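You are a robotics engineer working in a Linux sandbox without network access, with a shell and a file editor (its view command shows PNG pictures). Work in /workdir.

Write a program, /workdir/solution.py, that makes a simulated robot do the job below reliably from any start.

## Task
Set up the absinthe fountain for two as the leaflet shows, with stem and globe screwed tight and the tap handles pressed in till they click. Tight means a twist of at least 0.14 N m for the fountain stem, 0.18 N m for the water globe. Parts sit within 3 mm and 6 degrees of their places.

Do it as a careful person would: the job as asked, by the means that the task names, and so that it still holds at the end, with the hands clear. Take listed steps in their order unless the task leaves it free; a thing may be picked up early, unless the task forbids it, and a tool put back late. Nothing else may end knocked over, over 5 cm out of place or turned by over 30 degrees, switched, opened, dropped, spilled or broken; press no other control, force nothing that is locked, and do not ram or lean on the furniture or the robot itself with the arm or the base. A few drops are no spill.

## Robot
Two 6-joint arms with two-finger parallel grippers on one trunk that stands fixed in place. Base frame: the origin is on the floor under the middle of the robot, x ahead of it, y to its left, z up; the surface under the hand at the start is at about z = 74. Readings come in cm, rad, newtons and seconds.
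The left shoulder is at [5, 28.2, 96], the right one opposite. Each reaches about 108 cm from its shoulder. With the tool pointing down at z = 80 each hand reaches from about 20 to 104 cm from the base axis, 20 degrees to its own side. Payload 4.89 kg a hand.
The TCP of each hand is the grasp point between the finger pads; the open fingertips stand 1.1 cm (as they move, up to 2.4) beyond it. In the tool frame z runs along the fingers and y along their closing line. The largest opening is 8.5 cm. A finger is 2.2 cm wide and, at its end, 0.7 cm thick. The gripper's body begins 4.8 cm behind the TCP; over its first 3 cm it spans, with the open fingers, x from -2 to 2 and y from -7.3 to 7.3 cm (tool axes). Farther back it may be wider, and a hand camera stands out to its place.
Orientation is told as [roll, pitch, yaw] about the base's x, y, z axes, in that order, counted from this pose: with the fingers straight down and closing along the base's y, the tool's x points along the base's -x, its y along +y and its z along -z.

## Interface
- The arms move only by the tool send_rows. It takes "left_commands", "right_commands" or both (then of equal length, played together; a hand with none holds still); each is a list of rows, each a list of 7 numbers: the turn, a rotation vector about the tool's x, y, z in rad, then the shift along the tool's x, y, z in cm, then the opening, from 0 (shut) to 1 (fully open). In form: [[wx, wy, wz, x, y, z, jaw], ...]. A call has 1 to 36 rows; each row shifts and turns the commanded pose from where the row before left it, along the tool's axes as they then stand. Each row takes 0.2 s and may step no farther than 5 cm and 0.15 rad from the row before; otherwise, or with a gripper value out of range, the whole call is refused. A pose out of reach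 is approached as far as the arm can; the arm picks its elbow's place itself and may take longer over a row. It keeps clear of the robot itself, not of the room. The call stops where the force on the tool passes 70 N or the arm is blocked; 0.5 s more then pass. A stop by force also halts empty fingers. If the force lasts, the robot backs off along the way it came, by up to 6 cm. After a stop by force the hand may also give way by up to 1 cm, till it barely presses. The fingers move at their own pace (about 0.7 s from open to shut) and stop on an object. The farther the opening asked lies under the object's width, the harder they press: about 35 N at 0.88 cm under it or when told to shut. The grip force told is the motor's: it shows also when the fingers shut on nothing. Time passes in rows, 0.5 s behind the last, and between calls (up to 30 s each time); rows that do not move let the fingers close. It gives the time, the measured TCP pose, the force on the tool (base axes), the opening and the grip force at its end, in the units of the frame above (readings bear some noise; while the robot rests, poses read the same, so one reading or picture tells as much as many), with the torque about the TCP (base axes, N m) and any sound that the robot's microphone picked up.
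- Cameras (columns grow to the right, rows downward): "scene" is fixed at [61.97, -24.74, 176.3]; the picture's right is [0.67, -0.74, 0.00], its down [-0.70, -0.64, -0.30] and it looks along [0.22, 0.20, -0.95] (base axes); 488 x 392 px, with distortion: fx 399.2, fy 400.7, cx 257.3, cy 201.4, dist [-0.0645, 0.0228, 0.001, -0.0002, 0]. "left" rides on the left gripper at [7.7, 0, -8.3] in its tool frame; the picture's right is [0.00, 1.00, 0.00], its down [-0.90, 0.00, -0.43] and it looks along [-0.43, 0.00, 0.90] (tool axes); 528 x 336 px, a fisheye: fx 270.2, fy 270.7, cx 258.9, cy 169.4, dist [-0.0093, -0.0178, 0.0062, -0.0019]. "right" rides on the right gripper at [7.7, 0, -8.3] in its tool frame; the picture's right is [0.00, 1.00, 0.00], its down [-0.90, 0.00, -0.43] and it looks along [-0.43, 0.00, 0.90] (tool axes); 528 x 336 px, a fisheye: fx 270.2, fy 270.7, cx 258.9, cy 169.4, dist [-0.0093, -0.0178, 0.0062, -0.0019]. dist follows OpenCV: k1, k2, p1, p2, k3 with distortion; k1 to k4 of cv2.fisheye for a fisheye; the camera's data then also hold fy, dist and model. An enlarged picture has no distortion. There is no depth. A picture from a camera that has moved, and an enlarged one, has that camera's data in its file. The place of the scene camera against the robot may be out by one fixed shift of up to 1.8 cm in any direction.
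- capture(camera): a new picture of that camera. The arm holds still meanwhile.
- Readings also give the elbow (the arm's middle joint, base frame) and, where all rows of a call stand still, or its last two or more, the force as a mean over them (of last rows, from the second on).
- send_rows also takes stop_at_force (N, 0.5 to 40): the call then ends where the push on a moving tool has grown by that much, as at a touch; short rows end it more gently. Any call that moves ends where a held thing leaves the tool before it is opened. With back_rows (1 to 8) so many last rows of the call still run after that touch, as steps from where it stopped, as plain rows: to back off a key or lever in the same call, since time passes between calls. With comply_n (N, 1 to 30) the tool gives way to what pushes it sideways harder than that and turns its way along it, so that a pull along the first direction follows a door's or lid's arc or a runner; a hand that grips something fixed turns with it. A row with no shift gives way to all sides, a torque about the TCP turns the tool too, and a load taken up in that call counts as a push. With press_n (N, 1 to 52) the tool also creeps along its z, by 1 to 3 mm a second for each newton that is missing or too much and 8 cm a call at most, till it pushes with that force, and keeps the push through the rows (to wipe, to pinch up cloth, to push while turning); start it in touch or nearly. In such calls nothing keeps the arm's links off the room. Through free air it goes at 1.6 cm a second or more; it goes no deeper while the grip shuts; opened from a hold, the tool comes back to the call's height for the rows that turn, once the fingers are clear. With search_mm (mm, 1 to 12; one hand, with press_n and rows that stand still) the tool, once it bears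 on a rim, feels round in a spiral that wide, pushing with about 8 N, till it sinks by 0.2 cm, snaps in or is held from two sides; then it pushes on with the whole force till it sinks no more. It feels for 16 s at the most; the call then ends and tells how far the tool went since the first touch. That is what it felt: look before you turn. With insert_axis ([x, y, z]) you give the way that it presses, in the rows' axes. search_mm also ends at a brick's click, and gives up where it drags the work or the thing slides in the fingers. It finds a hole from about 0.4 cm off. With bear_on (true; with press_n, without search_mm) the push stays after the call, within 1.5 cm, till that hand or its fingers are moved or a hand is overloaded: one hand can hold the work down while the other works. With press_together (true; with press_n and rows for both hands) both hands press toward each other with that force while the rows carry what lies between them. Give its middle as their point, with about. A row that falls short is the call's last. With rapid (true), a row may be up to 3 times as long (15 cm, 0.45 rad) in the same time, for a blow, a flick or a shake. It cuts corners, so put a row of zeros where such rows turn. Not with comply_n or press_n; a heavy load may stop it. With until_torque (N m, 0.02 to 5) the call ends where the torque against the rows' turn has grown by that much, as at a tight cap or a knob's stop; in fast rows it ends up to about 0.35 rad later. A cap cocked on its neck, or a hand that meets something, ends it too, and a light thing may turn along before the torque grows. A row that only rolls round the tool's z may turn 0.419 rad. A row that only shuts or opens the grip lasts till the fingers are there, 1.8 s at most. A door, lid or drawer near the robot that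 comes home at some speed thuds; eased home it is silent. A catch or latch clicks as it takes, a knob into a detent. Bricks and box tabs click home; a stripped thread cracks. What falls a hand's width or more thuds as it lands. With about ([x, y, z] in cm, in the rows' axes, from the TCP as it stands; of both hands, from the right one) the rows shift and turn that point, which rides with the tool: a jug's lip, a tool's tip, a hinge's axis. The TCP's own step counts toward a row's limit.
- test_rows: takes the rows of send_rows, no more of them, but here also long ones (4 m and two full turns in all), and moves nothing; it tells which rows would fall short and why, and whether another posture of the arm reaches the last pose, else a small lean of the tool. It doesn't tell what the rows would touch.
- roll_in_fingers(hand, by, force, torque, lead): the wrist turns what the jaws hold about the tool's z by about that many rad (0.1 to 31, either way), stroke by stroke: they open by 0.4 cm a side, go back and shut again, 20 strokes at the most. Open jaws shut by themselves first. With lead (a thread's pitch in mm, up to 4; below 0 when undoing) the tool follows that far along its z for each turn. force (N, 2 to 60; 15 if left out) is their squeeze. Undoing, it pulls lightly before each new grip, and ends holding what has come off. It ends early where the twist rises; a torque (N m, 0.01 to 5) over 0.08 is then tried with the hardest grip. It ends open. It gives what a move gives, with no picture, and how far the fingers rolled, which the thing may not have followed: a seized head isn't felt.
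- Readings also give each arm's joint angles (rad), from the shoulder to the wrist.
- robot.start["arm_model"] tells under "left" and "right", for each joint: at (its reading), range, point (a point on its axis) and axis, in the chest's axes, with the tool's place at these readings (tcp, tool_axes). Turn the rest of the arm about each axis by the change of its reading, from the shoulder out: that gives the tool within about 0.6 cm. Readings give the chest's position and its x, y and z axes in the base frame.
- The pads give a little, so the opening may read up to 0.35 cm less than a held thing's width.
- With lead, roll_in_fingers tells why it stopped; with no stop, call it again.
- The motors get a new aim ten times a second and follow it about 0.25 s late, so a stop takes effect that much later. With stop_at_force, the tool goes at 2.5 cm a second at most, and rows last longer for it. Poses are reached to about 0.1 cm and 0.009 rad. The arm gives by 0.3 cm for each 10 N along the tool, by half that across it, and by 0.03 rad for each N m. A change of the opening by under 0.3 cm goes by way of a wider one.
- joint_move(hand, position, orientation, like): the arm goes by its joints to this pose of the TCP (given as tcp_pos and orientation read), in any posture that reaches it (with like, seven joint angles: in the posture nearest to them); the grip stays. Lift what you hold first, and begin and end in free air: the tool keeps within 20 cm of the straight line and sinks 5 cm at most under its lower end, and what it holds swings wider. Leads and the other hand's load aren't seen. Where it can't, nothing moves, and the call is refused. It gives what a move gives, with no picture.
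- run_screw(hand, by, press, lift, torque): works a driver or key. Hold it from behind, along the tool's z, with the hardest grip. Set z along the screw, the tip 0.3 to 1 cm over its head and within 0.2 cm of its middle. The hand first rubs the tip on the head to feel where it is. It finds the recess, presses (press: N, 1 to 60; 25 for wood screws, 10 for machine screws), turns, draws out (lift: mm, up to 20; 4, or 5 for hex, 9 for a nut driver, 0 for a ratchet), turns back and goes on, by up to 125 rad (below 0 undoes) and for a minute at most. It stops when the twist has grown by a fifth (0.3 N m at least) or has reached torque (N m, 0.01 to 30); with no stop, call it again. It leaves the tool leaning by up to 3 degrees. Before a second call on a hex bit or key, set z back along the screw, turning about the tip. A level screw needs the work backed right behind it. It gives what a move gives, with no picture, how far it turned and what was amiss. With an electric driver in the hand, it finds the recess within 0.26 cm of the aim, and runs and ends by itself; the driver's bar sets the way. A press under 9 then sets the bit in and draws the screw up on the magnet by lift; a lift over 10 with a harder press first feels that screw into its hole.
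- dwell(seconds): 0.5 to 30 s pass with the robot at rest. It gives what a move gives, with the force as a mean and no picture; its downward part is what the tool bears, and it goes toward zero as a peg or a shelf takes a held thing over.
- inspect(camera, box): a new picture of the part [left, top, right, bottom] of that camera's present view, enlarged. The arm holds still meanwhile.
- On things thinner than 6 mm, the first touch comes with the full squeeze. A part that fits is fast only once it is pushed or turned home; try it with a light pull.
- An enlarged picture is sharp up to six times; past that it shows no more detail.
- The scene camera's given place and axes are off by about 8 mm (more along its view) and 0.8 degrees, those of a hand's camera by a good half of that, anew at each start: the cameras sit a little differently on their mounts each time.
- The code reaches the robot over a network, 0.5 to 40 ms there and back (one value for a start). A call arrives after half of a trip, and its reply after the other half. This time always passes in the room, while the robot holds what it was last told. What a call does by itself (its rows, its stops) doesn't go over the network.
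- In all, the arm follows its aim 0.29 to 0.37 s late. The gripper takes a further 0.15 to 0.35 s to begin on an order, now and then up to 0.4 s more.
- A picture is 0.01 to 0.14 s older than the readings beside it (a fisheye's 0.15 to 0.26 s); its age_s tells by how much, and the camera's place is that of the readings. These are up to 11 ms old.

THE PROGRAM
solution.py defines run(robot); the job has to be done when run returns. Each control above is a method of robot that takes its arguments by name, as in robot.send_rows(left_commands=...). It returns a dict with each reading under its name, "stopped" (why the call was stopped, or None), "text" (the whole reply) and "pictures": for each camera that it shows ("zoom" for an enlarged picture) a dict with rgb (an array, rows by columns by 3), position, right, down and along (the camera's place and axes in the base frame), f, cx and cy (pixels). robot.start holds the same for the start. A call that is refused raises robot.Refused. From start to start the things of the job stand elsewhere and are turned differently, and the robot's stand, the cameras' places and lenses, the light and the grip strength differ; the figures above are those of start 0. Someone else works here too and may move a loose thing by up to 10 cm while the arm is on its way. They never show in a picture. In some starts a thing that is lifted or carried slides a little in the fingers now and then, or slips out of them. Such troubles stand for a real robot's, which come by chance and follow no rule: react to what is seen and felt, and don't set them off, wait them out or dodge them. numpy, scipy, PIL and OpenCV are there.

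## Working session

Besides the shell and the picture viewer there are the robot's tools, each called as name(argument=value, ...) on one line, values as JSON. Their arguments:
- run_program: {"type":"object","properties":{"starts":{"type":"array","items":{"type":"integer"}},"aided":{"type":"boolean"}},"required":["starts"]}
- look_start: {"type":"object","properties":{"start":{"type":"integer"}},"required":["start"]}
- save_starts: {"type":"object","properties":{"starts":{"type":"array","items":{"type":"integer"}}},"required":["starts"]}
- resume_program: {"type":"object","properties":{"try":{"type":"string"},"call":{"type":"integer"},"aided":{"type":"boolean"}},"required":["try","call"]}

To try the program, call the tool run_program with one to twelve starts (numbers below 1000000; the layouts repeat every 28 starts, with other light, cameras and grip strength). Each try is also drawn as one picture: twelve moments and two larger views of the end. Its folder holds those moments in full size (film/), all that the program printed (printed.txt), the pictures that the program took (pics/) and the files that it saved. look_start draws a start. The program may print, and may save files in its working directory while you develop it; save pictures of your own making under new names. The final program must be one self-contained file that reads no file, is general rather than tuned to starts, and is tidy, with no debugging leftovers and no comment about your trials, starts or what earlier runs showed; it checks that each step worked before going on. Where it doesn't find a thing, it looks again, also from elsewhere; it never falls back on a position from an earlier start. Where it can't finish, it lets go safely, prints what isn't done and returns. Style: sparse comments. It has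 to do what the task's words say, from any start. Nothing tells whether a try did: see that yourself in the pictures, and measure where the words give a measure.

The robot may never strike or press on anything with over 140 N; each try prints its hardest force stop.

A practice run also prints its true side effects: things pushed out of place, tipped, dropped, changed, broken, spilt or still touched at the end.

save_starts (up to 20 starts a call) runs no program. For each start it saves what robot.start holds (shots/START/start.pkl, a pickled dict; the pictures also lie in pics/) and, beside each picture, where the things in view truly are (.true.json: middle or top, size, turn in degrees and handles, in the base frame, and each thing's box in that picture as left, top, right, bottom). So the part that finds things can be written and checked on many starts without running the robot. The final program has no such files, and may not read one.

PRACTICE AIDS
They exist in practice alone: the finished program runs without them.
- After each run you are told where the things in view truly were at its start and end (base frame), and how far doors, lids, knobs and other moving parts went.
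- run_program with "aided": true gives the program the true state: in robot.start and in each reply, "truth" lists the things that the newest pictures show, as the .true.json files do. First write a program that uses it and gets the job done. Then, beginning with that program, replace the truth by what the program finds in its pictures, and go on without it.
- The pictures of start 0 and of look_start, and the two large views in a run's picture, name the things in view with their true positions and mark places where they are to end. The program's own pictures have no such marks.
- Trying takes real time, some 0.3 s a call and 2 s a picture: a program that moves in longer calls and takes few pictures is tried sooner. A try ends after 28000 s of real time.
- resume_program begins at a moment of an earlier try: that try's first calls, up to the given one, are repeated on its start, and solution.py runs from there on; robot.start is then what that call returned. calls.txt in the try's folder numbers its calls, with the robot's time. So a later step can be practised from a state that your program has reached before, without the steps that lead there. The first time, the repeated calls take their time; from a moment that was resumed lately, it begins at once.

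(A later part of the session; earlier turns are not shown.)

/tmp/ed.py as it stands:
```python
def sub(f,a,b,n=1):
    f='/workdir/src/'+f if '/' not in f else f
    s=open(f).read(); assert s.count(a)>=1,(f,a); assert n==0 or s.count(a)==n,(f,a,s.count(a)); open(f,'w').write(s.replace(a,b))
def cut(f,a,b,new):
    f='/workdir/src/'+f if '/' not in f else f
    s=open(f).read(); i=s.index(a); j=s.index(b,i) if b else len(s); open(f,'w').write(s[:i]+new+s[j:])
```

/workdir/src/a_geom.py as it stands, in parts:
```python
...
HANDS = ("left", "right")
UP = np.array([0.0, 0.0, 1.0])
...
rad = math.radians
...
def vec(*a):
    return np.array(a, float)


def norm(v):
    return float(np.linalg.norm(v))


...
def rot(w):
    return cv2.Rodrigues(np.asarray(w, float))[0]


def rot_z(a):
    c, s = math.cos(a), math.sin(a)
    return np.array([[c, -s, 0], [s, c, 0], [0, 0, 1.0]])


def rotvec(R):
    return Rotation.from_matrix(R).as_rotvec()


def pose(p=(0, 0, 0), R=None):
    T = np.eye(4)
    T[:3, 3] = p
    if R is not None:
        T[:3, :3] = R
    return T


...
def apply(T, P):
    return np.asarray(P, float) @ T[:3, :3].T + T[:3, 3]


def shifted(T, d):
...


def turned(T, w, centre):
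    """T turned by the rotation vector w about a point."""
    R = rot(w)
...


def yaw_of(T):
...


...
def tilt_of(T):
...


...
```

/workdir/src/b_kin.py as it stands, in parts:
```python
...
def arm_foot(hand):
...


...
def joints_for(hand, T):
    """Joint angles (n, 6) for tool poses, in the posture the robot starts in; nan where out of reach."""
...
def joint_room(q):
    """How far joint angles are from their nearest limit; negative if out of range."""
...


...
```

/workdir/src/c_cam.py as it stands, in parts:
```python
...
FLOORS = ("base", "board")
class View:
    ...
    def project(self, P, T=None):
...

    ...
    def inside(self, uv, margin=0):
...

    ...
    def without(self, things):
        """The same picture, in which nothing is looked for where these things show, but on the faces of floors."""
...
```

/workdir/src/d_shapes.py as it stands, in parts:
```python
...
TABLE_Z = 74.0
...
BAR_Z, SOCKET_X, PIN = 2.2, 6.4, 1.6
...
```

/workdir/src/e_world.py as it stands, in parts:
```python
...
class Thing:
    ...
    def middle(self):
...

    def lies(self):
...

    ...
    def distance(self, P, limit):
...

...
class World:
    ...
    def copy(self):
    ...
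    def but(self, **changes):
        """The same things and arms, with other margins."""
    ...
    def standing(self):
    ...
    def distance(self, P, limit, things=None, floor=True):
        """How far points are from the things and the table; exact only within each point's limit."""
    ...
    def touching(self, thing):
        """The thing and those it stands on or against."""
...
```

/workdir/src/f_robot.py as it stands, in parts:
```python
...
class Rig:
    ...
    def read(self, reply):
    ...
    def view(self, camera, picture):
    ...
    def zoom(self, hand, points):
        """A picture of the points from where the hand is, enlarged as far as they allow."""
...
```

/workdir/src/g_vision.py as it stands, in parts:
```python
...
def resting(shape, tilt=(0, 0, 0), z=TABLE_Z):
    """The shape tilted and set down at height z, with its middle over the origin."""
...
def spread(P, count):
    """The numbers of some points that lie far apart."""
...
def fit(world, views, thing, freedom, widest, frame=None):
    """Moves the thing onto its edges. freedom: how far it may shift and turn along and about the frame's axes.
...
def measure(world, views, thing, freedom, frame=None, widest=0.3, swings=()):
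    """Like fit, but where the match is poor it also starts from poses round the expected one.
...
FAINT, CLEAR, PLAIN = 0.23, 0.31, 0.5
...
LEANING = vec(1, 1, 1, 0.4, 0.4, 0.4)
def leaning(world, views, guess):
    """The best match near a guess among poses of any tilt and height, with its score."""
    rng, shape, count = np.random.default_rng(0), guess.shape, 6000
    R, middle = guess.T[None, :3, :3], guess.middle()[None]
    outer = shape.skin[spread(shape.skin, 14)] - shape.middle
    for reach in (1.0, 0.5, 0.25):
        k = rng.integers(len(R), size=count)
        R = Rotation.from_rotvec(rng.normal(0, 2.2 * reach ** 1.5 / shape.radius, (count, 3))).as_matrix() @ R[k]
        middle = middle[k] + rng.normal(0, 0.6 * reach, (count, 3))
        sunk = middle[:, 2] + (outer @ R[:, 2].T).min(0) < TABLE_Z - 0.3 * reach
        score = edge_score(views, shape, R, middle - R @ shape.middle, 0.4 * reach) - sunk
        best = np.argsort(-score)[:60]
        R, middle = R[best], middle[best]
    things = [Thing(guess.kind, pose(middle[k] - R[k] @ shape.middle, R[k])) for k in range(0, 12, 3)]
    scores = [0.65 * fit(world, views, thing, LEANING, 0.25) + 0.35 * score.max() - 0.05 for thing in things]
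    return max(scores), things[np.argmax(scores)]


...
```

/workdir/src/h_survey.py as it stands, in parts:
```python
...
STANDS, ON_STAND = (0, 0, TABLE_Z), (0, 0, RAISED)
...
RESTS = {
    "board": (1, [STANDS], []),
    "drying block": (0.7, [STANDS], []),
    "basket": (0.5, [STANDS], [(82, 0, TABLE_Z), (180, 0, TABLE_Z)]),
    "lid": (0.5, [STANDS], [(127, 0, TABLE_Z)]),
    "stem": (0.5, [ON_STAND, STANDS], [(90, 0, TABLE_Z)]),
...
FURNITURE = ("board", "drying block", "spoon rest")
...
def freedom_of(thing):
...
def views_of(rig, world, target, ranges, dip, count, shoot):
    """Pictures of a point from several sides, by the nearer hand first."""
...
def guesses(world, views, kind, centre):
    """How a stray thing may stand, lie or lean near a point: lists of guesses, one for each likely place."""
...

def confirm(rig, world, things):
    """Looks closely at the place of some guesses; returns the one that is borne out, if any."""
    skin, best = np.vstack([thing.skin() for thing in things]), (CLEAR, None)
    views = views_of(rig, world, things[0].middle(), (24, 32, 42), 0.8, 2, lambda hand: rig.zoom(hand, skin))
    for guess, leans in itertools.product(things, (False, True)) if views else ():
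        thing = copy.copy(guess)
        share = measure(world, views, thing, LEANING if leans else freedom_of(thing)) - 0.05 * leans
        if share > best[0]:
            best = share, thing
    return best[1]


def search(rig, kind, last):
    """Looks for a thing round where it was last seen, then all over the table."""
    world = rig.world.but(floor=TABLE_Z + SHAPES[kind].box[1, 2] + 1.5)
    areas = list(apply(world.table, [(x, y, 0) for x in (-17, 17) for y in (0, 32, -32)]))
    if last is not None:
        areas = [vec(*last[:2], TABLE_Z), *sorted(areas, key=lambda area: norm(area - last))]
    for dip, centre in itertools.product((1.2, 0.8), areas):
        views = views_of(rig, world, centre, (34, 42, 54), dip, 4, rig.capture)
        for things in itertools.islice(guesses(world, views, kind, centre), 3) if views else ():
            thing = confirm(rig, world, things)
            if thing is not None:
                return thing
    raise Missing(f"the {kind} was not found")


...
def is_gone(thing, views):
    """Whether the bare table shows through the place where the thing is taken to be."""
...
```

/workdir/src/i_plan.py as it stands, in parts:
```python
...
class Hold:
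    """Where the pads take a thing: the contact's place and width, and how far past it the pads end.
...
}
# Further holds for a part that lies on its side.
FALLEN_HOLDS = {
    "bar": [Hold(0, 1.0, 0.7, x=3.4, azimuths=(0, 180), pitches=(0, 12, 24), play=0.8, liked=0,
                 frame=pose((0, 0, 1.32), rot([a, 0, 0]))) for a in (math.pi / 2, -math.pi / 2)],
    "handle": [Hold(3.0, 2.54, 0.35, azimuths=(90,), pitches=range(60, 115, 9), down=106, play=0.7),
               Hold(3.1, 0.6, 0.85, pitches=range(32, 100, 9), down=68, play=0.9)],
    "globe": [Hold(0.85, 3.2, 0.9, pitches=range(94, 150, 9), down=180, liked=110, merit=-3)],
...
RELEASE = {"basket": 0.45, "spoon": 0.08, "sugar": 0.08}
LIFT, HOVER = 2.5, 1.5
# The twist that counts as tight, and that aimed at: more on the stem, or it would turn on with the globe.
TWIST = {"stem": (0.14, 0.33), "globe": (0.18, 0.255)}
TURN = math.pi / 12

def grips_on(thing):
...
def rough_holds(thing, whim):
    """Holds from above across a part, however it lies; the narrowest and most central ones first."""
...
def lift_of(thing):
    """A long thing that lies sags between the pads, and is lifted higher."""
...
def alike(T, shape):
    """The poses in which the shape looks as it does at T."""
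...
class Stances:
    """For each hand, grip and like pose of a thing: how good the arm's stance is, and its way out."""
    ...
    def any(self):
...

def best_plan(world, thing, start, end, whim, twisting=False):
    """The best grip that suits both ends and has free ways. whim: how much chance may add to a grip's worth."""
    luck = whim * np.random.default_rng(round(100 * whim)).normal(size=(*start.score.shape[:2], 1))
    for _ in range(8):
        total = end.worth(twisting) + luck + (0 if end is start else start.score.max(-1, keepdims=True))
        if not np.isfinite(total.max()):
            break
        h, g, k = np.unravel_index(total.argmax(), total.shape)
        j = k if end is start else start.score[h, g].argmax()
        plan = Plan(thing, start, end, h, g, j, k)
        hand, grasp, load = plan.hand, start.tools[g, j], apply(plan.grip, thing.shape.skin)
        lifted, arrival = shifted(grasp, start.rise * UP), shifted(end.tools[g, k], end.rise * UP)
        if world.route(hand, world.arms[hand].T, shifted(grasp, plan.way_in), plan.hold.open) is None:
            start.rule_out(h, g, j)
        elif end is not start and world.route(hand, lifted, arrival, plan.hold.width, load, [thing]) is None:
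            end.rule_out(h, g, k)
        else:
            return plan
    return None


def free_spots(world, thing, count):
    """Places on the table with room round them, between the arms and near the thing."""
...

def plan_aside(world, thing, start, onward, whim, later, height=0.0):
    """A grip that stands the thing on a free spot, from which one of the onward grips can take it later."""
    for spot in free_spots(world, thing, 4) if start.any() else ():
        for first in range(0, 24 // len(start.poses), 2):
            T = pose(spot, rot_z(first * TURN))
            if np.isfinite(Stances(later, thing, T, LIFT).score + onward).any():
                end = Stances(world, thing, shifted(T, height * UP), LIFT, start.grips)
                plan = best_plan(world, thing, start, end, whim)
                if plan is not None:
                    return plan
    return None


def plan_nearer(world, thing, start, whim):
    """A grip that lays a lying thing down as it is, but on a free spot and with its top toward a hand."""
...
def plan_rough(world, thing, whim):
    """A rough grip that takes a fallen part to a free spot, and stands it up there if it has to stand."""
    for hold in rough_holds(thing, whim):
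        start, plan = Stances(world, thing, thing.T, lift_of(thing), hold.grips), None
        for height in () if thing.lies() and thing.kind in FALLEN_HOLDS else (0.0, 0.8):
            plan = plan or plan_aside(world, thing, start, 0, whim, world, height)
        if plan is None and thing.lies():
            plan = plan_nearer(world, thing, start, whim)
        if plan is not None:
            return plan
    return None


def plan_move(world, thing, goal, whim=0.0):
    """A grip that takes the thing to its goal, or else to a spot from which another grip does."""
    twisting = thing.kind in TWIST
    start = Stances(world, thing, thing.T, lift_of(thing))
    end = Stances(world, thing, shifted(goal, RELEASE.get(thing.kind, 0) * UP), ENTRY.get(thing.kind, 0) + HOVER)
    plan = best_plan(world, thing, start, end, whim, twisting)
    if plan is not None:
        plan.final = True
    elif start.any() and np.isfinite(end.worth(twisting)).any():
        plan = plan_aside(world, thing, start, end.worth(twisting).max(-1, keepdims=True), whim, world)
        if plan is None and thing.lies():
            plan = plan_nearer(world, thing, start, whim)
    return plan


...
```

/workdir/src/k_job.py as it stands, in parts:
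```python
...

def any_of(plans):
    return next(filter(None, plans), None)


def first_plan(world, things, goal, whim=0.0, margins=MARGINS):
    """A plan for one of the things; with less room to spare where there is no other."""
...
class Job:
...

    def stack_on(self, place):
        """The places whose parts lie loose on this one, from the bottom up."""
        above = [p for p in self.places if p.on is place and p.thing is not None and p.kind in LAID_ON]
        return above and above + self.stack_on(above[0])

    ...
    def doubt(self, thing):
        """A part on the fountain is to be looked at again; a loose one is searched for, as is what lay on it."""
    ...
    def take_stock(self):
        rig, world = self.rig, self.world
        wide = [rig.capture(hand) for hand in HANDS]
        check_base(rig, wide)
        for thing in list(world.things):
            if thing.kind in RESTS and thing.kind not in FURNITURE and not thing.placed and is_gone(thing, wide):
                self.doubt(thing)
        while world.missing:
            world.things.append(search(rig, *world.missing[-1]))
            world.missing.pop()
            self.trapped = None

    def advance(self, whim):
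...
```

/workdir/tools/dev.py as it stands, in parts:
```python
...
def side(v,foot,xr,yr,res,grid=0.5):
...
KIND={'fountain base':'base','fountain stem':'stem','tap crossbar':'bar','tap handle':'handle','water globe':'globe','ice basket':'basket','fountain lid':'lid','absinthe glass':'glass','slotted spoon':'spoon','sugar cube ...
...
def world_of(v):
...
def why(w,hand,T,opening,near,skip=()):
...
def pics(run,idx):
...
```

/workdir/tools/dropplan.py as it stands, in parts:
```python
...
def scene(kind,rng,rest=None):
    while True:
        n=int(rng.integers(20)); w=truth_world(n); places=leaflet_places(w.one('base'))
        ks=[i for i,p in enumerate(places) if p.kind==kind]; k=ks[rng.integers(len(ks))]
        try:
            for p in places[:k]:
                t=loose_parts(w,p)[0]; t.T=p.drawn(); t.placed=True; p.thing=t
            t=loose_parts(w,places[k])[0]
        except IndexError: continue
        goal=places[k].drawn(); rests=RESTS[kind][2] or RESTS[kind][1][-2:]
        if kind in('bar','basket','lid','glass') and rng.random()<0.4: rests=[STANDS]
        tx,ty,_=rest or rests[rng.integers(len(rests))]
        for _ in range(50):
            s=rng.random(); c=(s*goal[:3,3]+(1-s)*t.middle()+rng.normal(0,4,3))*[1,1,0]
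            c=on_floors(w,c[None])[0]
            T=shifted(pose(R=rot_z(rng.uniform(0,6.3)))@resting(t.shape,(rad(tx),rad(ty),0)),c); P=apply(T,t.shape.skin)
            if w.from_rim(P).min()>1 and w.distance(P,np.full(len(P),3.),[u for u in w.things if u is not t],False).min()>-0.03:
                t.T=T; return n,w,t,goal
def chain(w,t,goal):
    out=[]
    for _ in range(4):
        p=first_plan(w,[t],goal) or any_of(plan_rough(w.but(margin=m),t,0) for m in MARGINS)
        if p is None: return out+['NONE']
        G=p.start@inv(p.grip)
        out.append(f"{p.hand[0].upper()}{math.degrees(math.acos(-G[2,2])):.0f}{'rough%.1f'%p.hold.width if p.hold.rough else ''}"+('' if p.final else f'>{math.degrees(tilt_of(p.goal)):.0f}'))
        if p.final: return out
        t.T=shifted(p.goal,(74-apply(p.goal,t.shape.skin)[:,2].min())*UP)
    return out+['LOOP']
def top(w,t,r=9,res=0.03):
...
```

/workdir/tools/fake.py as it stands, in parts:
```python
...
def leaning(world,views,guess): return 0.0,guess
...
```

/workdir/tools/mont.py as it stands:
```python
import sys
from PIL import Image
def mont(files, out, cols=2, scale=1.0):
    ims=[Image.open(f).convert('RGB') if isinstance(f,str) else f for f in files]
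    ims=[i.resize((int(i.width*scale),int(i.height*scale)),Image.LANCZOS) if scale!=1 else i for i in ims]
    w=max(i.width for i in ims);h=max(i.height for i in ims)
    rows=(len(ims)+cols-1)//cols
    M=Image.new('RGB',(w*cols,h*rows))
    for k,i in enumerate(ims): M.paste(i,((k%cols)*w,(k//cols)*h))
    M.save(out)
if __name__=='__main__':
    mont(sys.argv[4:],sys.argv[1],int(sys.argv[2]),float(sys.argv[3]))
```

```bash
cd /workdir; export OMP_NUM_THREADS=1; sed -n 1,200p tools/dev.py; sleep 100; cat /tmp/d_basket.txt /tmp/d_lid.txt
```

```text
import pickle,sys,glob,json
from PIL import Image,ImageDraw
sys.path.insert(0,'/workdir/tools')
from mont import mont
for _f in sorted(glob.glob('/workdir/src/*.py')): exec(compile(open(_f).read(),_f,'exec'))
np.set_printoptions(precision=3,suppress=True,linewidth=160)
def loadlog(run):
    L=pickle.load(open(f'/workdir/runs/{run}/log.pkl','rb'))
    return [View(e['pic'],e['cam'],e['tool']) for e in L]
def rectify(v,origin,ex,ey,xr,yr,res,grid=1.0):
    xs=np.arange(xr[0],xr[1],res); ys=np.arange(yr[1],yr[0],-res)
    P=np.array(origin)+xs[None,:,None]*np.array(ex)+ys[:,None,None]*np.array(ey)
    uv=v.project(P).astype(np.float32)
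    im=Image.fromarray(cv2.remap(v.rgb,uv[...,0],uv[...,1],cv2.INTER_CUBIC))
    d=ImageDraw.Draw(im,'RGBA')
    if grid:
        for x in np.arange(math.ceil(xr[0]/grid)*grid,xr[1],grid):
            px=(x-xr[0])/res; d.line([px,0,px,im.height],fill=(255,0,255,70)); d.text((px+2,2),f'{x:g}',fill=(255,0,0))
        for y in np.arange(math.ceil(yr[0]/grid)*grid,yr[1],grid):
            py=(yr[1]-y)/res; d.line([0,py,im.width,py],fill=(255,0,255,70)); d.text((2,py-10),f'{y:g}',fill=(255,0,0))
    return im
def side(v,foot,xr,yr,res,grid=0.5):
    d=np.array(foot)-v.T[:3,3]; d[2]=0; d=unit(d)
    return rectify(v,foot,np.cross(d,UP),UP,xr,yr,res,grid)
import time
KIND={'fountain base':'base','fountain stem':'stem','tap crossbar':'bar','tap handle':'handle','water globe':'globe','ice basket':'basket','fountain lid':'lid','absinthe glass':'glass','slotted spoon':'spoon','sugar cube':'sugar','peg board':'board','drying block':'drying block','spoon rest':'spoon rest','leaflet':'leaflet'}
def overlay(world,v,things=None,scale=1,flip=True,crop=None):
    im=Image.fromarray(v.rgb).resize((int(v.size[0]*scale),int(v.size[1]*scale)),Image.BICUBIC); d=ImageDraw.Draw(im)
    for t in (world.things if things is None else things):
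        P,_=outline(world,v,t)
        for u in (v.project(apply(t.T,P))+0.5)*scale: d.rectangle([u[0]-.5,u[1]-.5,u[0]+.5,u[1]+.5],fill=(255,0,255))
    if crop is not None:
        uv=(v.project(apply(crop.T,crop.shape.skin))+.5)*scale; c=(uv.min(0)+uv.max(0))/2; h=0.62*np.ptp(uv,axis=0).max()
        im=im.crop([*(c-h),*(c+h)]).resize((400,400),Image.BICUBIC)
    return im.rotate(180) if flip and v.T[2,1]>0 else im
def err(s,t):
    from truth import things
    c=[u for u in things(s) if KIND[u['name']]==t.kind]
    if not c: return None
    u=min(c,key=lambda u:norm(u['centre']-t.middle()))
    dy=math.degrees(wrap(yaw_of(t.T)-rad(u['yaw']),2*math.pi/t.shape.turns)) if t.shape.turns else 0
    return np.r_[t.middle()-u['centre'],dy]
def loadpk(run):
    V=[]
    with open(glob.glob(f'/workdir/runs/{run}/log.pk')[0],'rb') as f:
        while True:
            try: e=pickle.load(f)
            except EOFError: break
            v=View(e['pic'],e['cam'],e['tool']); v.opening,v.others,v.T,v.e=e['opening'],[np.r_[o[0],o[1]][None] if isinstance(o,tuple) else o for o in e['others']],e['T'],e; V.append(v)
    return V
def world_of(v):
    w=World(); w.table=v.e['table']; w.things=[Thing(k,T) for k,T in v.e['things']]; return w
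def plain(v,tag=''):
    im=Image.fromarray(v.rgb); im=im.rotate(180) if v.T[2,1]>0 else im
    ImageDraw.Draw(im).text((3,3),str(tag),fill=(255,0,255)); return im
def entry(run,call):
    with open(f'/workdir/runs/{run}/log.pk','rb') as f:
        while True:
            e=pickle.load(f)
            if e['call']>=call: return e
def world_at(run,call):
    e=entry(run,call); w=World(); w.table=e['table']; w.things=[Thing(k,T) for k,T in e['things']]
    for h,a in w.arms.items(): a.T=a.aim=home(h)
    return w
def why(w,hand,T,opening,near,skip=()):
    q=joints_for(hand,T); Tt,arm=arm_at(hand,q); b=gripper_balls(opening)
    P=np.vstack([apply(T,b[:,:3]),arm[0]]); r=np.r_[b[:,3]+np.where(np.arange(len(b))<PAD_BALLS,.05,.2),ARM_RADII+1]; out=[]
    for t in w.things:
        if t in skip: continue
        d=t.distance(P,r+3)-r
        if t in near: d=d*np.where(np.arange(len(d))<PAD_BALLS,20,2)
        out.append((round(float(d.min()),1),t.kind,int(d.argmin())))
    d=(P[:,2]-74-r)*np.where(np.arange(len(r))<PAD_BALLS,20,2); out.append((round(float(d.min()),1),'table',int(d.argmin())))
    out.append((round(float(w.slack(hand,q,opening,skip,near=near)[0]),1),'~all',-1))
    return min(out)
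def explain(w,t,T=None,rise=LIFT):
    T=t.T if T is None else T; S=Stances(w,t,T,rise); old,t.T=t.T,T; near=w.touching(t); print(t.kind,t.middle().round(1),'axis',T[:3,2].round(2),'ok',np.isfinite(S.score).sum((1,2)))
    for hand in HANDS:
        line=''
        for gi,(hold,G,_) in enumerate(S.grips):
            q=joints_for(hand,S.tools[gi]); ks=np.flatnonzero(joint_room(q)>0.12)
            if len(ks): r=max((why(w,hand,S.tools[gi,j],hold.open,near),j) for j in ks); line+=f" {math.degrees(math.acos(-G[2,2])):.0f}{'f' if G[2,0]>1e-3 else ''}:{r[0][1]}{r[0][2]}={r[0][0]}"
        print('  ',hand,line)
    t.T=old; return S
def pics(run,idx):
    out={}
    with open(f'/workdir/runs/{run}/log.pk','rb') as f:
        for i in range(max(idx)+1):
            e=pickle.load(f)
            if i in idx:
                v=View(e['pic'],e['cam'],e['tool']); v.opening,v.others,v.T,v.e=e['opening'],e['others'],e['T'],e; out[i]=v
    return [out[i] for i in idx]
def sheet(ims,cols,out):
    w,h=max(i.width for i in ims),max(i.height for i in ims); im=Image.new('RGB',(w*cols,h*math.ceil(len(ims)/cols)))
    for k,i in enumerate(ims): im.paste(i,((k%cols)*w,(k//cols)*h))
    im.save(f'/workdir/view/{out}.png')
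basket seed 0 layout 17 at [63.9 -7.  76. ] rel [ 10.  -19.1   2. ] tilt 0 L22 2s
basket seed 1 layout 9 at [71.8  0.6 76. ] rel [  7.9 -23.9   2. ] tilt 180 L35rough5.7>180 L35rough5.7>180 L35rough5.7>180 L35rough5.7>180 LOOP 32s
basket seed 2 layout 16 at [79.2  8.  76. ] rel [-0.4 11.2  2. ] tilt 0 L30 1s
basket seed 3 layout 16 at [86.6 -1.5 77.8] rel [-9.9  3.8  3.8] tilt 0 L30 1s
basket seed 4 layout 14 at [65.7  5.5 76. ] rel [  9.3 -13.1   2. ] tilt 180 L35rough5.7>180 L35rough5.7>180 L35rough5.7>180 L35rough5.7>180 LOOP 36s
basket seed 5 layout 13 at [78.4  4.9 76. ] rel [-1.8  8.9  2. ] tilt 180 L35rough5.7>180 L35rough5.7>180 L35rough5.7>180 L35rough5.7>180 LOOP 39s
basket seed 6 layout 8 at [68.1  8.5 76. ] rel [  2.4 -18.7   2. ] tilt 0 L22 2s
lid seed 0 layout 17 at [73.1 -9.5 76. ] rel [12.5 -9.9  2. ] tilt 0 L22 2s
lid seed 1 layout 9 at [80.  -8.1 75.7] rel [ 17.3 -16.6   1.7] tilt 127 R37rough4.7>127 L35rough4.7>127 L35rough4.7>127 L35rough4.7>127 LOOP 31s
lid seed 2 layout 16 at [79.8 11.1 76. ] rel [ 2.7 10.6  2. ] tilt 0 L30 1s
lid seed 3 layout 16 at [87.2  1.8 77.8] rel [-6.6  3.2  3.8] tilt 0 L38 1s
lid seed 4 layout 14 at [74.5  7.9 75.7] rel [  0.5 -15.5   1.7] tilt 127 L35rough4.7>127 L11rough4.7>127 L23rough4.7>127 L11rough4.7>127 LOOP 34s
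lid seed 5 layout 13 at [79.2  1.4 75.7] rel [-5.3  7.8  1.7] tilt 127 L8rough4.8>127 L35rough4.7>127 L35rough4.7>127 L35rough4.7>127 LOOP 34s
lid seed 6 layout 8 at [68.   1.7 76. ] rel [  2.7 -11.9   2. ] tilt 0 L22 1s
```

```bash
cd /workdir; export OMP_NUM_THREADS=1; cat /tmp/d_basket.txt /tmp/d_lid.txt | cut -c1-170 | sed -n '8,14p;22,28p'; pkill -f dropplan; python3 - <<'E'
exec(open('/tmp/ed.py').read())
sub('i_plan.py','''                 frame=pose((0, 0, 1.32), rot([a, 0, 0]))) for a in (math.pi / 2, -math.pi / 2)],
''','''                 frame=pose((0, 0, 1.32), rot([a, 0, 0]))) for a in (math.pi / 2, -math.pi / 2)]
    + [Hold(1.1, 2.0, 0.9, x=-SOCKET_X, pitches=range(114, 145, 6), down=180, liked=120, play=0.8)],
''')
sub('i_plan.py','''# Further holds for a part that lies on its side.''','''# Further holds for a part that has toppled.''')
sub('i_plan.py','''LIFT, HOVER = 2.5, 1.5
''','''LIFT, HOVER = 2.5, 1.5
# Tilts and heights at which a toppled part may be let go: it comes to stand from all but the last.
RIGHTING = {"basket": [(0, 0), (20, 0), (82, 0)], "lid": [(0, 0), (25, 0), (40, 0)]}
''')
cut('i_plan.py','def plan_aside(','def plan_move(','''def plan_aside(world, thing, start, onward, whim, later):
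    """A grip that stands the thing on a free spot, from which one of the onward grips can take it later."""
    for spot in free_spots(world, thing, 4) if start.any() else ():
        for first in range(0, 24 // len(start.poses), 2):
            T = pose(spot, rot_z(first * TURN))
            if np.isfinite(Stances(later, thing, T, LIFT).score + onward).any():
                plan = best_plan(world, thing, start, Stances(world, thing, T, LIFT, start.grips), whim)
                if plan is not None:
                    return plan
    return None


def plan_laid(world, thing, start, R, height, whim):
    """A grip that sets the thing on a free spot, tilted as R is and, if it can, with its top toward a hand."""
    hands = [hand for hand, score in zip(HANDS, start.score) if np.isfinite(score).any()]
    top = R[:, 2] if abs(R[2, 2]) < 0.97 else R[:, 0]
    for spot, lean, hand in itertools.product(free_spots(world, thing, 3), (math.pi, 2.2, -2.2, 1.4, -1.4, 0), hands):
        way = spot - arm_foot(hand)
        turn = rot_z(math.atan2(way[1], way[0]) + lean - math.atan2(top[1], top[0]))
        T = shifted(resting(thing.shape, rotvec(turn @ R), height), spot)
        plan = best_plan(world, thing, start, Stances(world, thing, T, LIFT, start.grips), whim)
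        if plan is not None:
            return plan
    return None


def righted(thing, hold):
    """Attitudes and heights to which a turn about the hold's closing line brings a thing nearer to standing."""
    R, tilt, across = thing.T[:3, :3], tilt_of(thing.T), (thing.T @ hold.grips[0][1])[:3, 1]
    if not thing.lies():
        return [(R, 0.0), (R, 0.8)]
    if thing.kind in FALLEN_HOLDS or abs(across @ R[:, 2]) > 0.15:
        return []
    axis = across * (1 if np.cross(R[:, 2], UP) @ across > 0 else -1)
    return [(rot((tilt - rad(left)) * axis) @ R, height) for left, height in RIGHTING.get(thing.kind, [(0, 0), (0, 0.8)])
            if rad(left) < tilt - 0.7]


def plan_rough(world, thing, whim):
    """A rough grip that takes a fallen part to a free spot: nearer to standing or, failing that, as it lies."""
    turned_only = None
    for hold in rough_holds(thing, whim):
        start = Stances(world, thing, thing.T, lift_of(thing), hold.grips)
        plan = any_of(plan_laid(world, thing, start, R, height, whim) for R, height in righted(thing, hold))
        if plan is not None:
            return plan
        if thing.lies():
            turned_only = turned_only or plan_laid(world, thing, start, thing.T[:3, :3], 0.0, whim)
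    return turned_only


''')
sub('i_plan.py',"plan = plan_nearer(world, thing, start, whim)","plan = plan_laid(world, thing, start, thing.T[:3, :3], 0.0, whim)")
sub('k_job.py','''def any_of(plans):
    return next(filter(None, plans), None)


''','')
sub('i_plan.py','''def best_plan(world''','''def any_of(plans):
    return next(filter(None, plans), None)


def best_plan(world''')
sub('/workdir/tools/dropplan.py',"""        t.T=shifted(p.goal,(74-apply(p.goal,t.shape.skin)[:,2].min())*UP)""","""        t.T=shifted(p.goal,(74-apply(p.goal,t.shape.skin)[:,2].min())*UP)
        if tilt_of(t.T)<0.75: t.T=pose((*t.middle()[:2],74),rot_z(yaw_of(t.T)))""")
sub('/workdir/tools/dropplan.py',"if kind in('bar','basket','lid','glass') and rng.random()<0.4: rests=[STANDS]","if kind in('bar','basket','lid','glass') and rng.random()<0.1: rests=[STANDS]")
E
(timeout 500 python3 tools/dropplan.py basket 10 > /tmp/d_basket.txt 2>&1 &); timeout 400 python3 tools/dropplan.py lid 10 > /tmp/d_lid.txt 2>&1;  cat /tmp/d_basket.txt /tmp/d_lid.txt
```

```text
basket seed 7 layout 18 at [78.2 -7.2 76. ] rel [ 4.6 -8.9  2. ] tilt 180 L35rough5.7>180 L35rough5.7>180 L35rough5.7>180 L35rough5.7>180 LOOP 35s
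basket seed 8 layout 14 at [76.6  7.2 76.7] rel [ -1.6 -14.8   2.7] tilt 82 L19 1s
basket seed 9 layout 8 at [ 80.2 -10.2  77.8] rel [-9.3  0.3  3.8] tilt 0 L54 1s
basket seed 10 layout 15 at [74.2 -7.  76. ] rel [ 5.  -8.8  2. ] tilt 0 L22 1s
basket seed 11 layout 2 at [77.2  4.  76.7] rel [  4.  -10.8   2.7] tilt 82 R35 1s
basket seed 12 layout 12 at [ 80.6 -12.1  78.5] rel [12.4 -3.   4.5] tilt 82 R61 2s
lid seed 0 layout 17 at [73.1 -9.5 76. ] rel [12.5 -9.9  2. ] tilt 0 L22 2s
lid seed 8 layout 14 at [83.3  9.  75.7] rel [ -8.3 -16.6   1.7] tilt 127 L24rough4.7>127 L1rough4.7>127 L11rough4.7>127 L23rough4.7>127 LOOP 30s
lid seed 9 layout 8 at [72.1 -0.6 76. ] rel [-1.3 -9.4  2. ] tilt 0 L22 1s
lid seed 10 layout 15 at [85.1 -7.3 77.8] rel [5.3 2.1 3.8] tilt 0 R62 1s
basket seed 0 layout 17 at [63.9 -7.  76. ] rel [ 10.  -19.1   2. ] tilt 180 R55rough5.7>82 L54 7s
basket seed 1 layout 9 at [71.8  0.6 76. ] rel [  7.9 -23.9   2. ] tilt 180 R45rough5.7>82 L46 3s
basket seed 2 layout 16 at [79.2  8.  76.7] rel [-0.4 11.2  2.7] tilt 82 L15 1s
basket seed 3 layout 16 at [86.6 -1.5 78.5] rel [-9.9  3.8  4.5] tilt 82 L35 1s
basket seed 4 layout 14 at [65.7  5.5 76. ] rel [  9.3 -13.1   2. ] tilt 180 L55rough5.7>82 L44 14s
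basket seed 5 layout 13 at [78.4  4.9 76. ] rel [-1.8  8.9  2. ] tilt 180 R55rough5.7>82 L55 5s
basket seed 6 layout 8 at [68.1  8.5 76. ] rel [  2.4 -18.7   2. ] tilt 180 L45rough5.7>82 L36 5s
basket seed 7 layout 18 at [78.2 -7.2 76. ] rel [ 4.6 -8.9  2. ] tilt 180 R45rough5.7>82 L47 3s
basket seed 8 layout 14 at [76.6  7.2 76.7] rel [ -1.6 -14.8   2.7] tilt 82 L19 1s
basket seed 9 layout 8 at [ 80.2 -10.2  77.8] rel [-9.3  0.3  3.8] tilt 180 L55rough5.7>82 L40 3s
lid seed 0 layout 17 at [73.1 -9.5 75.7] rel [12.5 -9.9  1.7] tilt 127 R47rough5.8>25 L22 15s
lid seed 1 layout 9 at [80.  -8.1 75.7] rel [ 17.3 -16.6   1.7] tilt 127 L56rough5.8>25 L38 9s
lid seed 2 layout 16 at [79.8 11.1 75.7] rel [ 2.7 10.6  1.7] tilt 127 L35rough4.7>127 R45rough5.7>26 L30 58s
lid seed 3 layout 16 at [87.2  1.8 77.5] rel [-6.6  3.2  3.5] tilt 127 L37rough4.7>127 R55rough5.7>26 L30 63s
lid seed 4 layout 14 at [74.5  7.9 75.7] rel [  0.5 -15.5   1.7] tilt 127 L57rough5.8>25 L22 14s
lid seed 5 layout 13 at [79.2  1.4 75.7] rel [-5.3  7.8  1.7] tilt 127 L8rough4.8>127 R57rough5.8>25 L30 73s
lid seed 6 layout 8 at [68.   1.7 75.7] rel [  2.7 -11.9   1.7] tilt 127 L45rough5.8>25 L22 12s
lid seed 7 layout 18 at [82.5 -7.5 77.5] rel [ 4.8 -4.7  3.5] tilt 127 L46rough4.7>127 R56rough5.8>25 R30 67s
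lid seed 8 layout 14 at [83.3  9.  75.7] rel [ -8.3 -16.6   1.7] tilt 127 L24rough4.7>127 L48rough5.8>25 L22 41s
lid seed 9 layout 8 at [72.1 -0.6 75.7] rel [-1.3 -9.4  1.7] tilt 127 L44rough5.8>40 L22 11s
```

```bash
cd /workdir; export OMP_NUM_THREADS=1; python3 - <<'E'
exec(open('/tmp/ed.py').read())
cut('h_survey.py','def confirm(','def search(','''def overlap(thing, others):
    """How deep a thing reaches into the table or into the others."""
    skin = thing.skin()
    return -min(skin[:, 2].min() - TABLE_Z, *[t.distance(skin, 0.1).min() for t in others], 0)


def best_match(world, views, things):
    """Fits the guesses to close pictures; returns the best one with its score."""
    fixed = [t for t in world.things if t.placed or t.kind not in RESTS]
    if things[0].kind == "bar":
        things = things + [Thing("bar", turned(t.T, math.pi * t.T[:3, 0], t.middle())) for t in things[:2]]
    tried = []
    for guess, leans in itertools.product(things, (False, True)):
        thing = copy.copy(guess)
        share = measure(world, views, thing, LEANING if leans else freedom_of(thing)) - 0.05 * leans
        tried.append((share - 0.12 * (overlap(thing, world.things) > 0.4) - (overlap(thing, fixed) > 0.4), thing))
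    return max(tried, key=lambda t: t[0])


def confirm(rig, world, things):
    """Looks closely at the place of some guesses; returns the one that is borne out, if any."""
    skin = np.vstack([thing.skin() for thing in things])
    views = views_of(rig, world, things[0].middle(), (24, 32, 42), 0.8, 2, lambda hand: rig.zoom(hand, skin))
    if not views:
        return None
    score, thing = best_match(world, views, things)
    if 0.15 < score < 0.42:
        _, guess = leaning(world, [view.without(world.things) for view in views], thing)
        score, thing = max((score, thing), best_match(world, views, [guess]), key=lambda t: t[0])
    return thing if score > CLEAR else None


''')
sub('k_job.py','''            world.things.append(search(rig, *world.missing[-1]))
            world.missing.pop()
            self.trapped = None
''','''            found = search(rig, *world.missing[-1])
            world.missing.pop()
            for thing in self.loose():
                if overlap(found, [thing]) > 0.4:
                    self.doubt(thing)
            world.things.append(found)
            self.trapped = None
''')
sub('k_job.py','''        for thing in list(world.things):
            if thing.kind in RESTS and thing.kind not in FURNITURE and not thing.placed and is_gone(thing, wide):
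''','''        for thing in self.loose():
            if is_gone(thing, wide):
''')
sub('k_job.py','''    def stack_on(self, place):''','''    def loose(self):
        return [t for t in self.world.things if t.kind in RESTS and t.kind not in FURNITURE and not t.placed]

    def stack_on(self, place):''')
E
cat > /tmp/cf.py <<'E'
exec(open('/workdir/tools/dev.py').read())
def te(v,t):
    c=[u for u in v.e['truth'] if KIND.get(u['name'])==t.kind]
    if not c: return ''
    u=min(c,key=lambda u:norm(u['centre']-t.middle())); return f"err {(t.middle()-u['centre']).round(2)} tilt {math.degrees(tilt_of(t.T)):.0f}/{u['tilt']} z {t.T[:3,2].round(1)}"
def go(run,kind,wide,close,centre):
    V=pics(run,wide); C=pics(run,close); w=world_of(V[0]); t0=time.process_time()
    for t in w.things: t.placed=t.middle()[2]>86 and t.kind!='leaflet'
    for things in itertools.islice(guesses(w,V,kind,vec(*centre,74)),3):
        if not C[0].inside(C[0].project(things[0].middle()[None]),30)[0]: continue
        globals()['views_of']=lambda *a:C
        s,t=best_match(w,C,things); r=confirm(None,w,things)
        print(run,kind,len(things),f'first {s:.2f}',te(C[0],t),'->',None if r is None else te(C[0],r),f'{time.process_time()-t0:.0f}s',flush=True)
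if __name__=='__main__':
    go('015_start8','stem',[28,29,30,31],[32,33],(73.7,-10.2))
    go('015_start8','bar',[77,78,79,80],[81,82],(66.9,-7.4))
    go('015_start8','bar',[98,99,100,101],[102,103],(65.7,2.5))
    go('015_start8','handle',[184,185,186,187],[188,189],(66,13))
    go('015_start12','lid',[64,65,66,67],[68,69],(71.1,2.1))
    go('015_start8','handle',[404,405,406,407],[408,409],(81,-8))
E
(timeout 500 python3 tools/dropplan.py bar 12 > /tmp/d_bar.txt 2>&1 &); timeout 500 python3 /tmp/cf.py; cat /tmp/d_bar.txt
```

```text
015_start8 stem 2 first -0.80 err [ 0.57 -1.1  -1.2 ] tilt 91/96 z [ 1.  -0.1 -0. ] -> None 14s
015_start8 stem 1 first -1.12 err [-5.52  1.17  0.31] tilt 91/96 z [ 1.  -0.1 -0. ] -> None 18s
015_start8 bar 2 first 0.42 err [ 0.   -0.01  0.01] tilt 91/90 z [ 0.  1. -0.] -> err [ 0.   -0.01  0.01] tilt 91/90 z [ 0.  1. -0.] 55s
015_start8 bar 5 first 0.00 err [-6.94  0.25  0.28] tilt 91/90 z [ 0.  1. -0.] -> None 115s
015_start8 bar 2 first 0.41 err [ 0.01 -0.02  0.03] tilt 90/90 z [ 0.  1. -0.] -> err [ 0.01 -0.02  0.03] tilt 90/90 z [ 0.  1. -0.] 52s
015_start8 bar 5 first 0.26 err [-13.06   0.41   0.13] tilt 90/90 z [ 0.1  1.  -0. ] -> None 110s
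015_start8 handle 5 first 0.26 err [-28.12   0.78   0.42] tilt 109/0 z [ 0.2  0.9 -0.3] -> None 31s
015_start12 lid 4 first 0.00  -> None 21s
015_start8 handle 3 first 0.44 err [-0.04  0.08 -0.09] tilt 107/106 z [ 0.7  0.7 -0.3] -> err [-0.04  0.08 -0.09] tilt 107/106 z [ 0.7  0.7 -0.3] 21s
bar seed 0 layout 17 at [67.4  7.4 75.1] rel [ -4.4 -15.6   1.1] tilt 180 L45rough4.0>180 L45rough3.5>180 L45rough3.9>180 L45rough3.9>180 LOOP 10s
bar seed 1 layout 9 at [68.2 15.1 75.1] rel [ -7.  -25.9   1.1] tilt 180 L36>180 L36>180 L36>180 L36>180 LOOP 10s
bar seed 2 layout 16 at [77.9 16.6 75.8] rel [ 8.2 12.5  1.8] tilt 90 L12 1s
bar seed 3 layout 16 at [79.5  7.2 75.8] rel [-1.2 10.9  1.8] tilt 90 R0 1s
bar seed 4 layout 14 at [ 74.  -18.9  75.1] rel [ 1.  11.3  1.1] tilt 180 NONE 4s
bar seed 5 layout 13 at [70.9 17.5 75.1] rel [ 9.9 17.7  1.1] tilt 180 L36>180 L36>180 L36>180 L36>180 LOOP 17s
bar seed 6 layout 8 at [82.1  3.6 75.1] rel [-11.5 -13.5   1.1] tilt 180 R36>180 R36>180 R36>180 R36>180 LOOP 8s
bar seed 7 layout 18 at [82.2 -4.2 76.9] rel [ 1.5 -5.   2.9] tilt 180 L42>180 L48>180 L48>180 L48>180 LOOP 35s
bar seed 8 layout 14 at [64.5 -7.1 77.6] rel [10.5 -0.5  3.6] tilt 90 L24 2s
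bar seed 9 layout 8 at [92.4  6.2 75.1] rel [-21.8 -16.    1.1] tilt 180 NONE 5s
bar seed 10 layout 15 at [78.2 -2.8 76.9] rel [ 0.8 -4.8  2.9] tilt 180 L36>180 L36>180 L36>180 L36>180 LOOP 16s
bar seed 11 layout 2 at [78.7  3.3 75.8] rel [ 4.7 -9.3  1.8] tilt 90 L12 1s
```

```bash
cd /workdir; export OMP_NUM_THREADS=1; python3 - <<'E'
exec(open('/tmp/ed.py').read())
cut('h_survey.py','def best_match(','def search(','''def matches(world, views, guess):
    """The guess fitted to close pictures, as resting and as leaning on something, with the shares."""
    resting_thing, leaning_thing = copy.copy(guess), copy.copy(guess)
    return [(measure(world, views, resting_thing, freedom_of(guess)), resting_thing),
            (fit(world, views, leaning_thing, LEANING, 0.4) - 0.05, leaning_thing)]


def confirm(rig, world, things):
    """Looks closely at the place of some guesses; returns the one that is borne out, if any."""
    skin = np.vstack([thing.skin() for thing in things])
    views = views_of(rig, world, things[0].middle(), (24, 32, 42), 0.8, 2, lambda hand: rig.zoom(hand, skin))
    if not views:
        return None
    if things[0].kind == "bar":
        things = things + [Thing("bar", turned(t.T, math.pi * t.T[:3, 0], t.middle())) for t in things[:2]]
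    found = [match for guess in things for match in matches(world, views, guess)]
    share, thing = max(found, key=lambda f: f[0])
    if 0.15 < share < 0.42:
        found += matches(world, views, leaning(world, [view.without(world.things) for view in views], thing)[1])
    fixed = [t for t in world.things if t.placed or t.kind not in RESTS]
    found = [(share - 0.1 * (overlap(thing, world.things) > 0.4), thing) for share, thing in found
             if overlap(thing, fixed) < 0.4]
    return max([(CLEAR, None), *found], key=lambda f: f[0])[1]


''')
sub('g_vision.py','''        sunk = middle[:, 2] + (outer @ R[:, 2].T).min(0) < TABLE_Z - 0.3 * reach
''','''        P = (middle[:, None] + outer @ R.transpose(0, 2, 1)).reshape(-1, 3)
        depth = -world.but(floor=TABLE_Z).distance(P, np.zeros(len(P)), floors).reshape(count, -1).min(1)
        sunk = depth > 0.3 * reach
''')
sub('g_vision.py','''    outer = shape.skin[spread(shape.skin, 14)] - shape.middle
''','''    outer, floors = shape.skin[spread(shape.skin, 14)] - shape.middle, [t for t in world.things if t.kind in FLOORS]
''')
sub('/tmp/cf.py',"s,t=best_match(w,C,things); r=confirm(None,w,things)","t=things[0]; s=0; r=confirm(None,w,things)")
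E
cat > /tmp/b1.py <<'E'
import sys; sys.argv=['x']
exec(open('/workdir/tools/dropplan.py').read().split("if __name__")[0])
for seed in (1,4,5,9):
    n,w,t,goal=scene('bar',np.random.default_rng(seed))
    t.T=pose(t.T[:3,3]+[0,0,0],t.T[:3,:3]); g=[x for x in grips_on(t) if x[0] is FALLEN_HOLDS['bar'][-1]]
    print(seed,'base yaw',round(math.degrees(yaw_of(goal))),goal[:3,3].round())
    old,t.T=t.T,goal; near=w.touching(t)
    for hand in HANDS:
        line=''
        for hold,G,_ in g:
            for T in alike(goal,t.shape):
                q=joints_for(hand,T@G); r=joint_room(q)[0]
                if r>0.05: line+=f" {math.degrees(math.acos(-G[2,2])):.0f}{'f' if G[2,0]>1e-3 else ''}:{r:.1f}{why(w,hand,T@G,hold.open,near)}"
        print('  ',hand,line)
E
python3 /tmp/b1.py; timeout 500 python3 /tmp/cf.py
```

```text
1 base yaw -83 [95. 11. 93.]
   left 
   right 
4 base yaw -179 [75. -8. 93.]
   left  114:0.2(-14.3, 'table', 83) 114f:0.2(-14.3, 'table', 83) 120:0.1(-17.5, 'table', 83) 120f:0.1(-17.5, 'table', 83) 144:0.1(-26.0, 'table', 83) 144f:0.1(-26.0, 'table', 83)
   right 
5 base yaw 85 [88.  6. 93.]
   left 
   right 
9 base yaw -178 [ 71. -10.  93.]
   left  114:0.1(-13.7, 'table', 83) 114f:0.1(-13.7, 'table', 83) 120:0.1(-16.9, 'table', 83) 120f:0.1(-16.9, 'table', 83)
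   right 
015_start8 stem 2 first 0.00 err [-0.   -0.48 -1.29] tilt 89/96 z [ 1.  -0.2  0. ] -> err [-0.01  0.05  0.02] tilt 96/96 z [ 1.  -0.2 -0.1] 5s
015_start8 stem 1 first 0.00 err [-5.52  1.17  0.31] tilt 91/96 z [ 1.  -0.1 -0. ] -> None 6s
015_start8 bar 2 first 0.00 err [0.02 0.02 0.02] tilt 91/90 z [ 0.  1. -0.] -> err [ 0.   -0.01  0.01] tilt 91/90 z [ 0.  1. -0.] 18s
015_start8 bar 5 first 0.00 err [-7.18  0.27  0.04] tilt 91/90 z [ 0.  1. -0.] -> None 26s
015_start8 bar 2 first 0.00 err [ 0.06  0.04 -0.02] tilt 90/90 z [-0. -1. -0.] -> err [ 0.01 -0.02  0.03] tilt 90/90 z [ 0.  1. -0.] 16s
015_start8 bar 5 first 0.00 err [-7.08  0.25  0.12] tilt 91/90 z [ 0.  1. -0.] -> None 26s
015_start8 handle 5 first 0.00 err [-28.38   3.56   0.8 ] tilt 49/0 z [-0.4  0.7  0.7] -> None 16s
015_start12 lid 4 first 0.00  -> None 12s
015_start8 handle 3 first 0.00 err [-0.07 -0.   -0.14] tilt 107/106 z [ 0.7  0.7 -0.3] -> err [-0.04  0.08 -0.09] tilt 107/106 z [ 0.7  0.7 -0.3] 9s
```

```bash
cd /workdir; export OMP_NUM_THREADS=1; python3 - <<'E'
exec(open('/tmp/ed.py').read())
sub('i_plan.py',''' for a in (math.pi / 2, -math.pi / 2)]
    + [Hold(1.1, 2.0, 0.9, x=-SOCKET_X, pitches=range(114, 145, 6), down=180, liked=120, play=0.8)],
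''',''' for a in (math.pi / 2, -math.pi / 2)],
''')
cut('i_plan.py','# Tilts and heights at which a toppled','# The twist that','''# Tilts and heights at which a toppled part may be let go: it comes to stand from them, or at least onto its side.
RIGHTING = {"stem": [(0, 0), (0, 0.8)], "glass": [(0, 0), (0, 0.8)], "bar": [(35, 0), (45, 0), (55, 0)],
            "basket": [(0, 0), (20, 0), (82, 0)], "lid": [(0, 0), (25, 0), (40, 0)]}
''')
cut('i_plan.py','    if thing.kind in FALLEN_HOLDS or abs(across','def plan_rough','''    axis = across * (1 if np.cross(R[:, 2], UP) @ across > 0 else -1)
    return [(rot((tilt - rad(left)) * axis) @ R, height) for left, height in RIGHTING.get(thing.kind, [])
            if rad(left) < tilt - 0.7 and abs(across @ R[:, 2]) < 0.15]


''')
sub('/workdir/tools/dropplan.py',"if tilt_of(t.T)<0.75:","if tilt_of(t.T)<1.0:")
E
(timeout 500 python3 tools/dropplan.py glass 14 > /tmp/d_glass.txt 2>&1; timeout 200 python3 tools/dropplan.py globe 8 > /tmp/d_globe.txt 2>&1 ) & timeout 500 python3 tools/dropplan.py bar 11 > /tmp/d_bar.txt 2>&1; cat /tmp/d_bar.txt /tmp/d_glass.txt /tmp/d_globe.txt
```

```text
bar seed 0 layout 17 at [67.4  7.4 75.1] rel [ -4.4 -15.6   1.1] tilt 180 L45rough4.0>180 L45rough3.5>180 L45rough3.9>180 L45rough3.9>180 LOOP 8s
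bar seed 1 layout 9 at [68.2 15.1 75.1] rel [ -7.  -25.9   1.1] tilt 180 L55rough3.5>55 L38 2s
bar seed 2 layout 16 at [77.9 16.6 75.8] rel [ 8.2 12.5  1.8] tilt 90 L12 1s
bar seed 3 layout 16 at [79.5  7.2 75.8] rel [-1.2 10.9  1.8] tilt 90 R0 1s
bar seed 4 layout 14 at [ 74.  -18.9  75.1] rel [ 1.  11.3  1.1] tilt 180 NONE 7s
bar seed 5 layout 13 at [70.9 17.5 75.1] rel [ 9.9 17.7  1.1] tilt 180 L15rough3.5>180 L15rough3.5>180 L15rough3.5>180 L15rough3.5>180 LOOP 17s
bar seed 6 layout 8 at [82.1  3.6 75.1] rel [-11.5 -13.5   1.1] tilt 180 R35rough3.5>180 R35rough3.5>180 R35rough3.5>180 R35rough3.5>180 LOOP 13s
bar seed 7 layout 18 at [82.2 -4.2 76.9] rel [ 1.5 -5.   2.9] tilt 180 L55rough4.0>55 L38 7s
bar seed 8 layout 14 at [64.5 -7.1 77.6] rel [10.5 -0.5  3.6] tilt 90 L24 1s
bar seed 9 layout 8 at [92.4  6.2 75.1] rel [-21.8 -16.    1.1] tilt 180 NONE 9s
bar seed 10 layout 15 at [78.2 -2.8 76.9] rel [ 0.8 -4.8  2.9] tilt 180 L55rough3.5>55 L38 6s
glass seed 0 layout 17 at [ 92.2 -28.8  76.7] rel [31.8  9.2  2.7] tilt 88 R37 1s
glass seed 1 layout 9 at [ 87.3 -19.6  76.7] rel [ 29.6 -10.6   2.7] tilt 88 L37 2s
glass seed 2 layout 16 at [ 96.6 -14.4  76.7] rel [-22.8  -6.2   2.7] tilt 88 R33rough5.7>2 L46 2scat: /tmp/d_globe.txt: No such file or directory
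```

```bash
cd /workdir; export OMP_NUM_THREADS=1; cat /tmp/d_glass.txt; python3 - <<'E'
exec(open('/tmp/ed.py').read())
cut('i_plan.py','    axis = across * (1 if','def plan_rough','''    axes = [axis for axis in (across, -across) if np.cross(R[:, 2], UP) @ axis > -0.1 and abs(axis @ R[:, 2]) < 0.15]
    return [(rot((tilt - rad(left)) * axis) @ R, height) for left, height in RIGHTING.get(thing.kind, [])
            for axis in axes if rad(left) < tilt - 0.7]


''')
E
cat > /tmp/p1.py <<'E'
import sys,cProfile,pstats; kind,seed=sys.argv[1],int(sys.argv[2])
exec(open('/workdir/tools/dropplan.py').read().split("if __name__")[0])
n,w,t,goal=scene(kind,np.random.default_rng(seed))
import signal
def h(*a): raise KeyboardInterrupt
signal.signal(signal.SIGALRM,h); signal.alarm(100)
p=cProfile.Profile(); p.enable()
try: print(chain(w,t,goal))
except KeyboardInterrupt: print('timeout')
p.disable(); pstats.Stats(p).sort_stats('cumtime').print_stats(16)
E
python3 /tmp/p1.py glass 3 | cut -c1-150 | grep -v "^$"
```

```text
glass seed 0 layout 17 at [ 92.2 -28.8  76.7] rel [31.8  9.2  2.7] tilt 88 R37 1s
glass seed 1 layout 9 at [ 87.3 -19.6  76.7] rel [ 29.6 -10.6   2.7] tilt 88 L37 2s
glass seed 2 layout 16 at [ 96.6 -14.4  76.7] rel [-22.8  -6.2   2.7] tilt 88 R33rough5.7>2 L46 2s
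timeout
         8446897 function calls (8446765 primitive calls) in 99.847 seconds
   Ordered by: cumulative time
   List reduced from 335 to 16 due to restriction <16>
   ncalls  tottime  percall  cumtime  percall filename:lineno(function)
        1    0.000    0.000  100.000  100.000 <string>:26(chain)
      5/2    0.000    0.000  100.000   50.000 /workdir/src/i_plan.py:167(any_of)
      5/2    0.000    0.000  100.000   50.000 {built-in method builtins.next}
      163    0.094    0.001   99.558    0.611 /workdir/src/i_plan.py:121(__init__)
        1    0.000    0.000   99.406   99.406 <string>:29(<genexpr>)
        1    0.000    0.000   99.406   99.406 /workdir/src/i_plan.py:243(plan_rough)
        6    0.008    0.001   98.750   16.458 /workdir/src/i_plan.py:219(plan_laid)
     1300    2.647    0.002   98.420    0.076 /workdir/src/i_plan.py:97(room_along)
        7    0.000    0.000   98.218   14.031 /workdir/src/i_plan.py:248(<genexpr>)
     4405   16.981    0.004   93.662    0.021 /workdir/src/e_world.py:116(slack)
      325    0.046    0.000   71.551    0.220 /workdir/src/i_plan.py:109(ways_out)
     8814   12.898    0.001   53.118    0.006 /workdir/src/e_world.py:100(distance)
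    31972    2.060    0.000   33.988    0.001 /workdir/src/e_world.py:25(distance)
    31972    7.242    0.000   31.928    0.001 /workdir/src/d_shapes.py:111(distance)
    46950    1.159    0.000   21.468    0.000 /workdir/src/d_shapes.py:52(distance)
    56327   13.068    0.000   19.371    0.000 /workdir/src/d_shapes.py:5(polygon_distance)
```

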